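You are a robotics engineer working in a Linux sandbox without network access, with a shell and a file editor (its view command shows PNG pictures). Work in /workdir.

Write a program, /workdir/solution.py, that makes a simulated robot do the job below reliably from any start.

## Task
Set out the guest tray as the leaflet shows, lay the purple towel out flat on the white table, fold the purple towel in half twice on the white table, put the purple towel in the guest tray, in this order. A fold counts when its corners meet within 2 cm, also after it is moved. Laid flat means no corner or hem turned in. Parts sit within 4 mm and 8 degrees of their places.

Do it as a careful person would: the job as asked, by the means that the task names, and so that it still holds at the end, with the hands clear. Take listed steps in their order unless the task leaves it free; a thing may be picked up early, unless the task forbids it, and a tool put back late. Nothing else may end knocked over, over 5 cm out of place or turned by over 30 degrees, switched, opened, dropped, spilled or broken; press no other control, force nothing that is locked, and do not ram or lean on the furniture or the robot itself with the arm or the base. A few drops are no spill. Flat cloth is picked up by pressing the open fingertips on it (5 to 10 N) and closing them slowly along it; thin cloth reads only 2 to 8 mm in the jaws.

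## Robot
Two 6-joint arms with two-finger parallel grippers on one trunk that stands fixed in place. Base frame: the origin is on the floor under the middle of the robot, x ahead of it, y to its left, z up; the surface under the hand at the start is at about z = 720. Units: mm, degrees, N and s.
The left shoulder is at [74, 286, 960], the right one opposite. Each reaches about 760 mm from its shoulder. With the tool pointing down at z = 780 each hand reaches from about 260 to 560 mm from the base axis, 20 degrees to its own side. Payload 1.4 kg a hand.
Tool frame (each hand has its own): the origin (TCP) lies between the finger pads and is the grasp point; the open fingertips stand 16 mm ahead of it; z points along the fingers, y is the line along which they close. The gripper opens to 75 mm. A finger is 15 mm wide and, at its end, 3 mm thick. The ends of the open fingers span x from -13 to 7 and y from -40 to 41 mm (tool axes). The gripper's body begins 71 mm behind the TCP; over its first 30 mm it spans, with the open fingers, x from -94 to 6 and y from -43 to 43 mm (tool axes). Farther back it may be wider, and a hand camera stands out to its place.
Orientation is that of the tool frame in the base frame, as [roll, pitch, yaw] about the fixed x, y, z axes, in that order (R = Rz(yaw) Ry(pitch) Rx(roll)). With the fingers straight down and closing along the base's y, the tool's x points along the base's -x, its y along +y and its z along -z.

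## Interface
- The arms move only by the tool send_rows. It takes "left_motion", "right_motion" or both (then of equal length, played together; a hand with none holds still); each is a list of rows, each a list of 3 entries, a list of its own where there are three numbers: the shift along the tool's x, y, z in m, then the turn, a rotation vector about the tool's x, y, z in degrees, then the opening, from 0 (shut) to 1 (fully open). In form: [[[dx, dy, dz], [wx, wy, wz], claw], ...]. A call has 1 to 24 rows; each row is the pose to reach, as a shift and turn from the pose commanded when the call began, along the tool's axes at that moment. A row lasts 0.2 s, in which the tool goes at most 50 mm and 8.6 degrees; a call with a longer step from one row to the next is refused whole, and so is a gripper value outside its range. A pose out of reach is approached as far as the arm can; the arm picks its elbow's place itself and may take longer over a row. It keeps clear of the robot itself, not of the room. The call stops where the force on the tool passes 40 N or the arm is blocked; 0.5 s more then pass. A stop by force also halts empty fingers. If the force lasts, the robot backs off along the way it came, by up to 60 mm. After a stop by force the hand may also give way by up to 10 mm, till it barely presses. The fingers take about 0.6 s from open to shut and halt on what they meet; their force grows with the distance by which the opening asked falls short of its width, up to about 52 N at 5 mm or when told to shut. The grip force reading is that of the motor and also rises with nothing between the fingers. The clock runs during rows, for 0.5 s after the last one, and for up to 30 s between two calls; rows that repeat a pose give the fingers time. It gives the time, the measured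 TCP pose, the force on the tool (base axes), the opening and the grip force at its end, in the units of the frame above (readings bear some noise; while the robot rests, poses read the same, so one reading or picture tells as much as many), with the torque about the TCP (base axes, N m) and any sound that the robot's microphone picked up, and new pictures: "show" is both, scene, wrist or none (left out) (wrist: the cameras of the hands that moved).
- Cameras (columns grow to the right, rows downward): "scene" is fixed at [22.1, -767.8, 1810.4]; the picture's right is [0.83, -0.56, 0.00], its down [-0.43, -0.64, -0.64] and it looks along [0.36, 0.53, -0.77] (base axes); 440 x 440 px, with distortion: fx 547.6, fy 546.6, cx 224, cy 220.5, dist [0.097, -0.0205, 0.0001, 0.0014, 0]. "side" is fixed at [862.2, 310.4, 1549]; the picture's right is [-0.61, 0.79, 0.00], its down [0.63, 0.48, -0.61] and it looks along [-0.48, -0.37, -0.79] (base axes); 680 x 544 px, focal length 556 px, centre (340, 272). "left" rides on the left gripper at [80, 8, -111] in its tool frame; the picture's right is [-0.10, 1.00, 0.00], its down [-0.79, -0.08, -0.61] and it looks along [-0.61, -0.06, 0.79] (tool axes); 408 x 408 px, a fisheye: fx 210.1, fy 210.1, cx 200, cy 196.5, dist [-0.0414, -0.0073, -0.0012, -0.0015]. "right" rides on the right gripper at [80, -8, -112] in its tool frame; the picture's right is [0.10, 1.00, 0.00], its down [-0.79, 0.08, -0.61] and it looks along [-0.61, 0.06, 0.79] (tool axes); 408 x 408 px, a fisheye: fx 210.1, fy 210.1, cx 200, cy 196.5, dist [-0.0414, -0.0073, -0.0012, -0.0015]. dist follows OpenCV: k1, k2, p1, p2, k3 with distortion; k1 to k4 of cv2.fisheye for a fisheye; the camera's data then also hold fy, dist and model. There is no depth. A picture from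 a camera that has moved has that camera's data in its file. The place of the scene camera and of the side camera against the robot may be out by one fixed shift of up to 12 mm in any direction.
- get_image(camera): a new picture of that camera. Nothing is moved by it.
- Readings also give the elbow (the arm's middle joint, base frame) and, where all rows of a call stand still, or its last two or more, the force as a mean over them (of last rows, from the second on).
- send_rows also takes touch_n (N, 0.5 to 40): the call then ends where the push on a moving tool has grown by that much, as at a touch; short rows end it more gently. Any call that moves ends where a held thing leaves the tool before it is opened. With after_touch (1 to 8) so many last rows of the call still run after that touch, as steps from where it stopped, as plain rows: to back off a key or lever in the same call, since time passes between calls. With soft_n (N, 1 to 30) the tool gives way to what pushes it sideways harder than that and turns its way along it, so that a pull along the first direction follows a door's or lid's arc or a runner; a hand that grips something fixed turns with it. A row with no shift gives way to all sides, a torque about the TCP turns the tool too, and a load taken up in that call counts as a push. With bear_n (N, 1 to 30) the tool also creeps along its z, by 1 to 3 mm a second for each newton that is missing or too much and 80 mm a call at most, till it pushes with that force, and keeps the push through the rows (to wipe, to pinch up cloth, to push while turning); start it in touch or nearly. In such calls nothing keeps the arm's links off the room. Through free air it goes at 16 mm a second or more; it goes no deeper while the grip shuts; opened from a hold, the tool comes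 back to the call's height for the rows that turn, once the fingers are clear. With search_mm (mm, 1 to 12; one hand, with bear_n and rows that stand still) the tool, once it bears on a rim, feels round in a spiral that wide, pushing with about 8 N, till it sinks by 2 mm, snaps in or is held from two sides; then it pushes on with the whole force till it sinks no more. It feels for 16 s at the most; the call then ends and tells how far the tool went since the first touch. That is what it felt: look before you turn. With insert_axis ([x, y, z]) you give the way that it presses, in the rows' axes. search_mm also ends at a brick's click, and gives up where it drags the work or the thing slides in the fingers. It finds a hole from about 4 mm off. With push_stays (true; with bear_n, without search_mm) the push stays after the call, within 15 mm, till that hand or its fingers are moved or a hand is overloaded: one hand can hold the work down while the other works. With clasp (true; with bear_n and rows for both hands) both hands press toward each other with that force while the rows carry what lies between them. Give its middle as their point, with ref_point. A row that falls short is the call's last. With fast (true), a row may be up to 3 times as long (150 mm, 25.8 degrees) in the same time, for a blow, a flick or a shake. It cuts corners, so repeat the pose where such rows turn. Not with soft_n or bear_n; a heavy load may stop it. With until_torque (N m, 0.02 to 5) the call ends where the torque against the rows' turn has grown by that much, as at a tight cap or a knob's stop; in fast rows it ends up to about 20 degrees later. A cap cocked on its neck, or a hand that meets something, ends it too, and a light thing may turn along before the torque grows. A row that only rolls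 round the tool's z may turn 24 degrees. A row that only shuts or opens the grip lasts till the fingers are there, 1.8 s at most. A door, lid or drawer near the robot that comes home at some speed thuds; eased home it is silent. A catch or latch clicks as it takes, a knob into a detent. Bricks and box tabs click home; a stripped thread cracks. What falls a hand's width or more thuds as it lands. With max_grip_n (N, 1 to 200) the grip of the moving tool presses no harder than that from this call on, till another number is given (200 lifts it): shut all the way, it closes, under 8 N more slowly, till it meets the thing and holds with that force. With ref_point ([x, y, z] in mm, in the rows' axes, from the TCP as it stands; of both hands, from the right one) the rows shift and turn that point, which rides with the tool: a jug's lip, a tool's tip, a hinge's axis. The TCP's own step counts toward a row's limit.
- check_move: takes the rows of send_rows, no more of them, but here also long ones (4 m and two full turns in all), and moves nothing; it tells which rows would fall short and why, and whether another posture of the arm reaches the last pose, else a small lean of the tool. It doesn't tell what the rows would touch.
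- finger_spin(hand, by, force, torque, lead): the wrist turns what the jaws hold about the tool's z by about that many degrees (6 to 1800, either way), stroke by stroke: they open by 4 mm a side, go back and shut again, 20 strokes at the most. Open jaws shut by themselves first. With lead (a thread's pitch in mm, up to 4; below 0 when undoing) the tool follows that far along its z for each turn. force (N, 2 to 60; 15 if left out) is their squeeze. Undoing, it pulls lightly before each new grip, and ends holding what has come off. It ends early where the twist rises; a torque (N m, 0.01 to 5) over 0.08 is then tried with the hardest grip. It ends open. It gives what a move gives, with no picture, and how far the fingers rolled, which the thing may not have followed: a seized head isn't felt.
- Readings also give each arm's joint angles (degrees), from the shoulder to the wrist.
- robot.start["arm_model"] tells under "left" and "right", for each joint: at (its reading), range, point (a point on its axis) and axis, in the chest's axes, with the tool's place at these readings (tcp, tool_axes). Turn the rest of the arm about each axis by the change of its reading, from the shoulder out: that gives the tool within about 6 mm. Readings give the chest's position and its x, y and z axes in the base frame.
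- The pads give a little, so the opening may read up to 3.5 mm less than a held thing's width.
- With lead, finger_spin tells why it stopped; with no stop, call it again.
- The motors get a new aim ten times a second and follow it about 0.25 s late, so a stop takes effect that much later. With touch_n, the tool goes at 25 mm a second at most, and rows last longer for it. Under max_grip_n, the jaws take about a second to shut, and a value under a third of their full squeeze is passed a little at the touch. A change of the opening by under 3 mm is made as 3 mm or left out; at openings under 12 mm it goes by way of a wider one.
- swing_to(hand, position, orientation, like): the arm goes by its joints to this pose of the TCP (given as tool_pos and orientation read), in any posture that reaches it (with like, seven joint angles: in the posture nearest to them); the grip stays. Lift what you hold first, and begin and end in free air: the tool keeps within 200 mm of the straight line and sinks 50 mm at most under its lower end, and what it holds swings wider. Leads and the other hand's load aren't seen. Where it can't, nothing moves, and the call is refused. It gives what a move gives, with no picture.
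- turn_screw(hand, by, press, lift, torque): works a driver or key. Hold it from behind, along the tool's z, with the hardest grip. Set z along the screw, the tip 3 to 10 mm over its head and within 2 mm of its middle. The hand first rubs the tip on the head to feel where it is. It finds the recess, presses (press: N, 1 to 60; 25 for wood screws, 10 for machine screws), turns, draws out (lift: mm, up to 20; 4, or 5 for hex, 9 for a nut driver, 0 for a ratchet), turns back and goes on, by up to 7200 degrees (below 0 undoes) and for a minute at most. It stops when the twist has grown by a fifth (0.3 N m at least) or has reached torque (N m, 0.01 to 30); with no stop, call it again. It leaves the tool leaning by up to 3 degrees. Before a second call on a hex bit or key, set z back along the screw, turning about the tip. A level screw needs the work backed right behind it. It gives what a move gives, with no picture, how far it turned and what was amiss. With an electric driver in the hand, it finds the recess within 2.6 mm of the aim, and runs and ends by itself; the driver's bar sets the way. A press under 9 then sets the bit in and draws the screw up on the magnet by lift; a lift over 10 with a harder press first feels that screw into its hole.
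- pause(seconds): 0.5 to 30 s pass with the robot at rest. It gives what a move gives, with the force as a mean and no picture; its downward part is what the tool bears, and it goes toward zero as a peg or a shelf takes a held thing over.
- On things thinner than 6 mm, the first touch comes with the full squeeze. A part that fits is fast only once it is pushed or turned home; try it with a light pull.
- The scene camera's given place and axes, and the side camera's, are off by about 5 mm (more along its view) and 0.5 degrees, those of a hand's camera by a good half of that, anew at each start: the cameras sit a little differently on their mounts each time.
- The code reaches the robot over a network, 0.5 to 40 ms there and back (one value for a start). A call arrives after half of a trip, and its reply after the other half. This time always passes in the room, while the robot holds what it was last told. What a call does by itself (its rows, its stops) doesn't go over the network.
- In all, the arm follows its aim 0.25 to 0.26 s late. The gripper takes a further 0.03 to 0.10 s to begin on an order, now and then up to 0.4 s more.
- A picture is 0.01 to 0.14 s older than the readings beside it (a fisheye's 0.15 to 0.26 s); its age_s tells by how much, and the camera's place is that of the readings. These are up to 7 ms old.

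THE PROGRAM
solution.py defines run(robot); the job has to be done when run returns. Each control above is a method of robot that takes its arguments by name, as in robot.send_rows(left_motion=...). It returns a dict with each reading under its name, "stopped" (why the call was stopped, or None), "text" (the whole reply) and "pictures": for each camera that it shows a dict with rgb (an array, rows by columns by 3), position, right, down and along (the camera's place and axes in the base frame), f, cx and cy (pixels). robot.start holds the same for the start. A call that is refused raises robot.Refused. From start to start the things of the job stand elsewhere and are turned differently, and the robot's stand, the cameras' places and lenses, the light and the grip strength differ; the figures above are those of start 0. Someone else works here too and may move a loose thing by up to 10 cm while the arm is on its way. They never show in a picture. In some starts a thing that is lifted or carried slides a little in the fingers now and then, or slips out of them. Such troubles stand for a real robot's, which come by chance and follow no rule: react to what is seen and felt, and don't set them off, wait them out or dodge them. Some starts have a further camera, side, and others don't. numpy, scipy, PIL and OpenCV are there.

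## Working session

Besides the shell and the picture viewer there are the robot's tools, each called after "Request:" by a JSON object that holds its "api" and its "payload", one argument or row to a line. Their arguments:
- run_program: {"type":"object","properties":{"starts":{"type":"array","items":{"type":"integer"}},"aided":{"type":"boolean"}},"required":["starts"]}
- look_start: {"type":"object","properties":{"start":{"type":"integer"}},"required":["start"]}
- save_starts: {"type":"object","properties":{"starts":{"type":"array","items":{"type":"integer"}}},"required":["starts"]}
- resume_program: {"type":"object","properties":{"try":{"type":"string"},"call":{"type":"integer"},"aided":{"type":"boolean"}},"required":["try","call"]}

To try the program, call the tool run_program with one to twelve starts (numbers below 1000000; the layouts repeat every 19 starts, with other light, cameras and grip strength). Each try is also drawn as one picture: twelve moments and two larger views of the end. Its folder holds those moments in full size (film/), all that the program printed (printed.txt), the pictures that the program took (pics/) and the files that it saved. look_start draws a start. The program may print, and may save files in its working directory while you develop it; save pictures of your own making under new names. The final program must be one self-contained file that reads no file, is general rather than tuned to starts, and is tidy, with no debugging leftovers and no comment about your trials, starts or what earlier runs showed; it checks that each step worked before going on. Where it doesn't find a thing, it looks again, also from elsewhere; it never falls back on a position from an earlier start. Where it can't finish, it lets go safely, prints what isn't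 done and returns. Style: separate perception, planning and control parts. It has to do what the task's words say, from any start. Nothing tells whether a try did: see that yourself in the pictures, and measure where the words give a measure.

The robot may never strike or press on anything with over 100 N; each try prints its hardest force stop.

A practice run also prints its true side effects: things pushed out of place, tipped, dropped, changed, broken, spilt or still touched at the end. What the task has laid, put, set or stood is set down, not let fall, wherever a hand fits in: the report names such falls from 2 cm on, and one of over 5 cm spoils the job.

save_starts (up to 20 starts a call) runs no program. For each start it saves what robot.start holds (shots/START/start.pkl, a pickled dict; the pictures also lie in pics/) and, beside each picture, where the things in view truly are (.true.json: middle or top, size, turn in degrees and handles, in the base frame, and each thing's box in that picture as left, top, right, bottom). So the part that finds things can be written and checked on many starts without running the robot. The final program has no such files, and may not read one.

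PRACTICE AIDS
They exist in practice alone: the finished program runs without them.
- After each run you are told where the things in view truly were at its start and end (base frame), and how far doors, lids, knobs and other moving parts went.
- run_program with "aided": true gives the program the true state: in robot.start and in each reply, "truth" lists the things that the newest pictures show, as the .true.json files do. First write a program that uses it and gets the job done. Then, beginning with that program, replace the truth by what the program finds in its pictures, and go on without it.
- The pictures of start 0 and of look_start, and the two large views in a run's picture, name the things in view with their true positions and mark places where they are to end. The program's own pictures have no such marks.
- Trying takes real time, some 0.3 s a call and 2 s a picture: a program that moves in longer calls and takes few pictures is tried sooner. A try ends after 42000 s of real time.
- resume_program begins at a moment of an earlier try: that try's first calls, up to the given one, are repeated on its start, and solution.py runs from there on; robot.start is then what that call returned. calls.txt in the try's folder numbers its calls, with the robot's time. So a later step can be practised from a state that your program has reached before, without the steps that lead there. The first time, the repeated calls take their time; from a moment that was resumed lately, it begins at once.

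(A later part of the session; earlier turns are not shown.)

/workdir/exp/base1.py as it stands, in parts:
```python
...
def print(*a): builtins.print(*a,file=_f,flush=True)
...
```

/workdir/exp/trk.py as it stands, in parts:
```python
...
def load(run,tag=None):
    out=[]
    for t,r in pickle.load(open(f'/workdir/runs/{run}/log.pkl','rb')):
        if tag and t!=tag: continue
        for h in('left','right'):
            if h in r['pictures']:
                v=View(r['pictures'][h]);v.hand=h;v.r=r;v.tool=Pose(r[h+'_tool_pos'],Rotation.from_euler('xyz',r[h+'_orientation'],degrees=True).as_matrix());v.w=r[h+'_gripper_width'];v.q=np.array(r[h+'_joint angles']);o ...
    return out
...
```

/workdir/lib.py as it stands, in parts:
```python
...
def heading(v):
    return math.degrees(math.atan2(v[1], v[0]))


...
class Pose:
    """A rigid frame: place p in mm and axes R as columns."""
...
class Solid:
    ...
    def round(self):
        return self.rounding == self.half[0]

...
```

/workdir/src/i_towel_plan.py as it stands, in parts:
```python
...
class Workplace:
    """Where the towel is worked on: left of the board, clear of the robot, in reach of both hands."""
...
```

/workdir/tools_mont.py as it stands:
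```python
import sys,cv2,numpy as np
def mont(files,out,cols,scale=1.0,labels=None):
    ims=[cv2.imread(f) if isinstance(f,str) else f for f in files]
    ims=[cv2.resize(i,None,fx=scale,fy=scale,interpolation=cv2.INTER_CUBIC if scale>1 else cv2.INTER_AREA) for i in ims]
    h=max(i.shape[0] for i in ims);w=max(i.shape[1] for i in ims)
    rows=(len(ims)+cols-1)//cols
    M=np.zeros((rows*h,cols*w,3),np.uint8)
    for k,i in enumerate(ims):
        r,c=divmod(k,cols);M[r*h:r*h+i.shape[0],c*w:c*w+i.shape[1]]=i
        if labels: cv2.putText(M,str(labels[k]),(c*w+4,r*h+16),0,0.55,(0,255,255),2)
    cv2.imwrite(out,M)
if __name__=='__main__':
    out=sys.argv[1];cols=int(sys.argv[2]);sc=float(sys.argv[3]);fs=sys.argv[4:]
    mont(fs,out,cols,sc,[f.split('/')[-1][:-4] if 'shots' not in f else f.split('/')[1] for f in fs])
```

```bash
cd /workdir && python - <<'E'
from dbg import *
import re,ast
for k in range(171,183):
    out=open(f'runs/046_start{k}/out.txt').read()
    side=float(re.search(r'variant (\S+)',out)[1])
    part=out.split('TOWEL FOLD2')[1].split('TOWEL STACKED')[0]
    pre=out.split('TOWEL FOLD2')[0]
    S=pickle.load(open(sorted(__import__('glob').glob(f'runs/046_start{k}/state*.pkl'))[0],'rb'))
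    place=Workplace(Pose(*S['board']))
    print(k,'side',round(side),'target',place.stacked.round(),place.stacked_heading)
    lines=[l for l in (pre.split('\n')[-3:]+part.split('\n')) if 'survey' in l or 'drawn' in l]
    for l in lines[:7]:
        if 'survey' in l:
            C=np.array(ast.literal_eval(l.split('survey ')[1].split(' ')[0]),float)
            a=(C[0]+C[1]-C[2]-C[3]);print('    off',(C.mean(0)-place.stacked).round(),'head',round(heading(a)),end='')
        else: print('  ',l.split('drawn')[1][:75])
    print()
E
```

```text
171 side 47 target [370. 165.] 15.0
    off [51. 38.] head -7    [430,279] -97 | [307,243] -41 | [320,250,735] [3,2,7] z 732
    off [ 1. 33.] head -40    [424,154] -40 | [476,191] -13 | [462,186,732] [-4,-2,6] z 732
    off [28. 39.] head -15    [332,222] -15 | [307,159] 15 | [300,170,734] [-1,4,8] z 732
    off [-2. 16.] head 14
172 side 47 target [370. 165.] 15.0
    off [38. 57.] head -3    [413,296] -94 | [296,245] -39 | [308,255,733] [3,2,10] z 730
    off [-10.  38.] head -43    [411,155] -43 | [475,185] -14 | [457,181,730] [-3,-1,6] z 730
    off [18. 36.] head -17    [319,223] -17 | [303,152] 15 | [293,170,732] [0,4,11] z 731
    off [-5. 15.] head 13
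173 side -1 target [355. 117.] -15.0
    off [55. 39.] head -2    [412,225] -92 | [328,198] -53 | [341,208,733] [3,0,8] z 730
    off [13. 36.] head 36    [326,210] -54 | [276,137] -15 | [273,152,733] [-1,3,7] z 731
    off [-18.  15.] head -13    [402,117] -13 | [421,108] -15 | [402,116,730] [-3,0,7] z 730
    off [-16.  15.] head -14
174 side -99 target [355.  75.] -15.0
    off [50. 27.] head -4    [410,177] -94 | [320,162] -55 | [335,168,734] [4,1,8] z 732
    off [14. 30.] head 33    [331,165] -57 | [273,86] -15 | [271,101,735] [1,2,7] z 732
    off [-17.   2.] head -12    [409,63] -12 | [424,52] -15 | [410,63,733] [-3,2,7] z 732
    off [-14.   1.] head -13
175 side -2 target [355. 116.] -15.0
    off [56. 35.] head -7    [420,226] -97 | [325,204] -56 | [339,209,734] [4,1,7] z 732
    off [20. 30.] head 33    [334,208] -56 | [275,130] -15 | [275,142,734] [2,3,7] z 732
    off [-12.   4.] head -16    [411,101] -16 | [424,99] -15 | [412,103,732] [-3,0,7] z 731
    off [-12.   3.] head -16
176 side -48 target [355.  75.] -15.0
    off [56. 54.] head -9    [423,204] -99 | [324,183] -57 | [337,191,734] [2,3,8] z 731
    off [16. 50.] head 32    [332,189] -58 | [271,106] -15 | [269,124,734] [1,4,8] z 731
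    off [-16.  20.] head -14    [411,78] -14 | [430,71] -15 | [414,79,732] [-4,2,6] z 731
    off [-16.  18.] head -17
177 side -2 target [355. 116.] -15.0
    off [53. 37.] head -6    [415,227] -96 | [322,203] -55 | [338,209,734] [3,1,7] z 731
    off [20. 29.] head 34    [334,206] -56 | [276,130] -15 | [275,144,734] [1,4,8] z 732
    off [-12.   4.] head -16    [414,101] -16 | [426,100] -15 | [416,103,732] [-2,0,6] z 732
    off [-12.   4.] head -16
178 side 101 target [370. 219.] 15.0
    off [51. 41.] head -4    [427,335] -94 | [309,294] -39 | [323,305,734] [3,2,7] z 731
    off [-0. 33.] head -42    [423,205] -42 | [478,243] -13 | [464,234,731] [-2,-1,7] z 731
    off [28. 35.] head -17    [330,275] -17 | [303,208] 15 | [300,219,733] [0,4,9] z 731
    off [ 1. 10.] head 13
179 side -3 target [355. 115.] -15.0
    off [57. 54.] head -8    [421,238] -98 | [328,217] -56 | [342,224,734] [3,2,8] z 731
    off [20. 45.] head 31    [339,220] -59 | [279,139] -15 | [276,153,733] [1,2,8] z 731
    off [-23.  20.] head -10    [398,124] -10 | [421,108] -15 | [403,122,731] [-1,1,6] z 731
    off [-11.  18.] head -16
180 side 99 target [399. 217.] 15.0
    off [18. 63.] head 2    [420,208] -88 | [528,200] -37 | [511,192,731] [-2,-1,8] z 732
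    off [59. 13.] head -41    [406,275] -41 | [346,244] -13 | [355,255,733] [3,3,8] z 732
    off [15. 21.] head -11    [348,251] -11 | [332,194] 15 | [329,206,733] [0,3,9] z 732
    off [-6. -1.] head 14
181 side -56 target [355.  75.] -15.0
    off [53. 50.] head -6    [417,202] -96 | [322,177] -55 | [338,182,734] [3,1,7] z 732
    off [18. 42.] head 28    [342,177] -62 | [276,94] -15 | [276,107,735] [0,3,6] z 733
    off [-19.  10.] head -11    [410,71] -11 | [427,58] -15 | [415,69,732] [-3,2,7] z 732
    off [-14.  10.] head -14
182 side 0 target [355. 118.] -15.0
    off [56. 42.] head -2    [414,232] -92 | [327,205] -54 | [341,213,734] [4,1,7] z 732
    off [20. 38.] head 32    [339,214] -58 | [280,134] -15 | [279,148,735] [0,3,8] z 732
    off [-10.   3.] head -16    [413,102] -16 | [424,101] -15 | [416,103,732] [0,0,6] z 732
    off [-10.   4.] head -16
```

```bash
cd /workdir && cat t115.py; python t115.py 045 046
```

```text
import sys,re,glob,numpy as np
np.set_printoptions(precision=1,suppress=True,linewidth=200)
def vecs(l): return [np.array(eval(x),float) for x in re.findall(r'(?<![\[,])\[-?\d+,-?\d+(?:,-?\d+)?\]',l)]
R=[]
for run in sys.argv[1:]:
  for fn in sorted(glob.glob(f'runs/{run}_start*/out.txt')):
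    L=open(fn).read().split('\n')
    try: a=next(i for i,l in enumerate(L) if 'TOWEL TURNED' in l);b=next(i for i,l in enumerate(L) if 'TOWEL FOLD2' in l)
    except StopIteration: continue
    S=L[a:b];T=np.array(eval(re.search(r'(\[\[.*?\]\])',L[a])[1]),float);F=np.array(eval(re.search(r'(\[\[.*?\]\])',L[b])[1]),float)
    if sum('pinched' in l for l in S)!=1: continue
    way=(T[1]-T[0])[:2];way/=np.linalg.norm(way);ip=next(i for i,l in enumerate(S) if 'pinched' in l)
    p0=vecs(S[ip-1]);p1=vecs(S[ip]);w=float(re.findall(r'\] (\S+) \|',S[ip])[0])
    G=[np.array(eval(l.split('TRUE ')[1].split(' ')[0]),float) for l in S if ' goal ' in l and 'TRUE' in l]
    b0=(T[3]-T[0])[:2]@way;v=F[:,0]-F[1,0]
    row=[b0,(p0[0][:2]-T[0,:2])@way+31,(p1[0]-p0[0])[:2]@way,p0[0][2],p1[0][2],p0[1][2],w,v[3]-v[0],v[3],v[0],F[3,2]-F[1,2],F[0,2]-F[1,2]]
    R.append(row);print(fn[5:8],fn.split('start')[1][:-8],'b %.0f bite %.0f travel %.0f z %.0f>%.0f F %.0f w %.1f | c3-c0 %.0f c3 %.0f c0 %.0f z %.0f %.0f'%tuple(row),'| raised',(G[0][3]-G[0][0]),'hover',(G[-1][3]-G[-1][0]),G[-1][0]-G[-1][1])
045 171 b 31 bite 45 travel 13 z 732>731 F 9 w 7.5 | c3-c0 1 c3 -8 c0 -9 z 13 18 | raised [  6. -14.  -2.] hover [  6. -14.  -3.] [-82.  16.  79.]
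045 172 b 26 bite 40 travel 13 z 729>727 F 12 w 6.9 | c3-c0 -3 c3 -16 c0 -13 z 12 23 | raised [ 6. -3. 16.] hover [ 7. -1. 15.] [-93. -14.  60.]
045 173 b 28 bite 40 travel 14 z 730>729 F 11 w 8.7 | c3-c0 11 c3 7 c0 -4 z 8 19 | raised [ 3. -4.  5.] hover [ 2. -4.  5.] [-82.  22.  74.]
045 174 b 33 bite 41 travel 14 z 729>729 F 10 w 5.8 | c3-c0 -13 c3 -17 c0 -4 z 25 30 | raised [ -4. -21.   1.] hover [ -5. -21.   0.] [-82.  32.  74.]
045 175 b 32 bite 39 travel 13 z 730>729 F 13 w 8.7 | c3-c0 -7 c3 -20 c0 -13 z 11 15 | raised [  8. -24.  -2.] hover [  7. -24.  -3.] [-74.  32.  74.]
045 177 b 36 bite 40 travel 14 z 730>728 F 12 w 8.6 | c3-c0 -15 c3 -27 c0 -12 z 10 15 | raised [18. -3. -9.] hover [ 12.  -8. -12.] [-71.  17.  75.]
045 178 b 23 bite 40 travel 13 z 727>726 F 13 w 8.4 | c3-c0 -4 c3 -4 c0 0 z 13 24 | raised [ 8.  0. 14.] hover [ 6. -2. 15.] [-84.   5.  66.]
045 179 b 32 bite 39 travel 14 z 728>727 F 11 w 6.8 | c3-c0 10 c3 6 c0 -4 z 10 14 | raised [ -1. -26.   3.] hover [ -3. -25.   3.] [-76.  40.  72.]
045 180 b 35 bite 43 travel 10 z 730>729 F 7 w 7.7 | c3-c0 16 c3 10 c0 -6 z 12 15 | raised [ -4. -23.   0.] hover [ -5. -22.  -5.] [-81.  27.  78.]
045 182 b 29 bite 39 travel 14 z 728>728 F 14 w 8.6 | c3-c0 11 c3 3 c0 -8 z 19 17 | raised [  1. -13.  -2.] hover [  0. -13.  -3.] [-75.  23.  81.]
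046 171 b 4 bite 42 travel 11 z 732>730 F 11 w 11.2 | c3-c0 17 c3 2 c0 -15 z 18 23 | raised [ 0. -3. 12.] hover [ 0. -4. 13.] [-95.  13.  66.]
046 172 b 6 bite 40 travel 10 z 730>727 F 11 w 7.8 | c3-c0 15 c3 5 c0 -10 z 11 24 | raised [ 7. -5. 31.] hover [ 7. -5. 31.] [-84.   5.  64.]
046 173 b 10 bite 39 travel 15 z 729>728 F 12 w 8.3 | c3-c0 21 c3 21 c0 0 z 8 20 | raised [ 3. 15. 20.] hover [ 4. 15. 20.] [-83.   5.  68.]
046 174 b 9 bite 41 travel 15 z 730>729 F 12 w 8.5 | c3-c0 27 c3 24 c0 -3 z 10 22 | raised [ 5. 19. 22.] hover [ 5. 17. 21.] [-80.   7.  65.]
046 175 b 8 bite 39 travel 12 z 730>729 F 11 w 7.8 | c3-c0 15 c3 6 c0 -9 z 11 24 | raised [ 5.  2. 30.] hover [ 5.  1. 31.] [-82.  12.  60.]
046 176 b 7 bite 41 travel 15 z 727>727 F 15 w 7.5 | c3-c0 13 c3 4 c0 -9 z 11 24 | raised [ 4.  4. 32.] hover [ 5.  2. 31.] [-83.  13.  56.]
046 177 b 6 bite 38 travel 14 z 730>728 F 10 w 8.2 | c3-c0 8 c3 1 c0 -7 z 11 23 | raised [ 6.  1. 32.] hover [ 6.  1. 32.] [-81.  13.  59.]
046 178 b 4 bite 39 travel 10 z 728>727 F 10 w 6.6 | c3-c0 13 c3 9 c0 -4 z 12 25 | raised [ 3.  1. 32.] hover [ 1. -3. 32.] [-81.  18.  67.]
046 179 b 5 bite 36 travel 16 z 728>727 F 12 w 6.1 | c3-c0 30 c3 29 c0 -1 z 5 20 | raised [ 1.  6. 13.] hover [ 1.  5. 12.] [-76.  16.  77.]
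046 180 b 4 bite 40 travel 13 z 729>727 F 10 w 6.3 | c3-c0 18 c3 10 c0 -8 z 15 26 | raised [ 3. -3. 32.] hover [ 1. -4. 31.] [-88.  11.  61.]
046 182 b 8 bite 39 travel 16 z 729>728 F 11 w 8.6 | c3-c0 17 c3 4 c0 -13 z 12 27 | raised [ 2.  6. 17.] hover [ 2.  5. 16.] [-82.  19.  71.]
```

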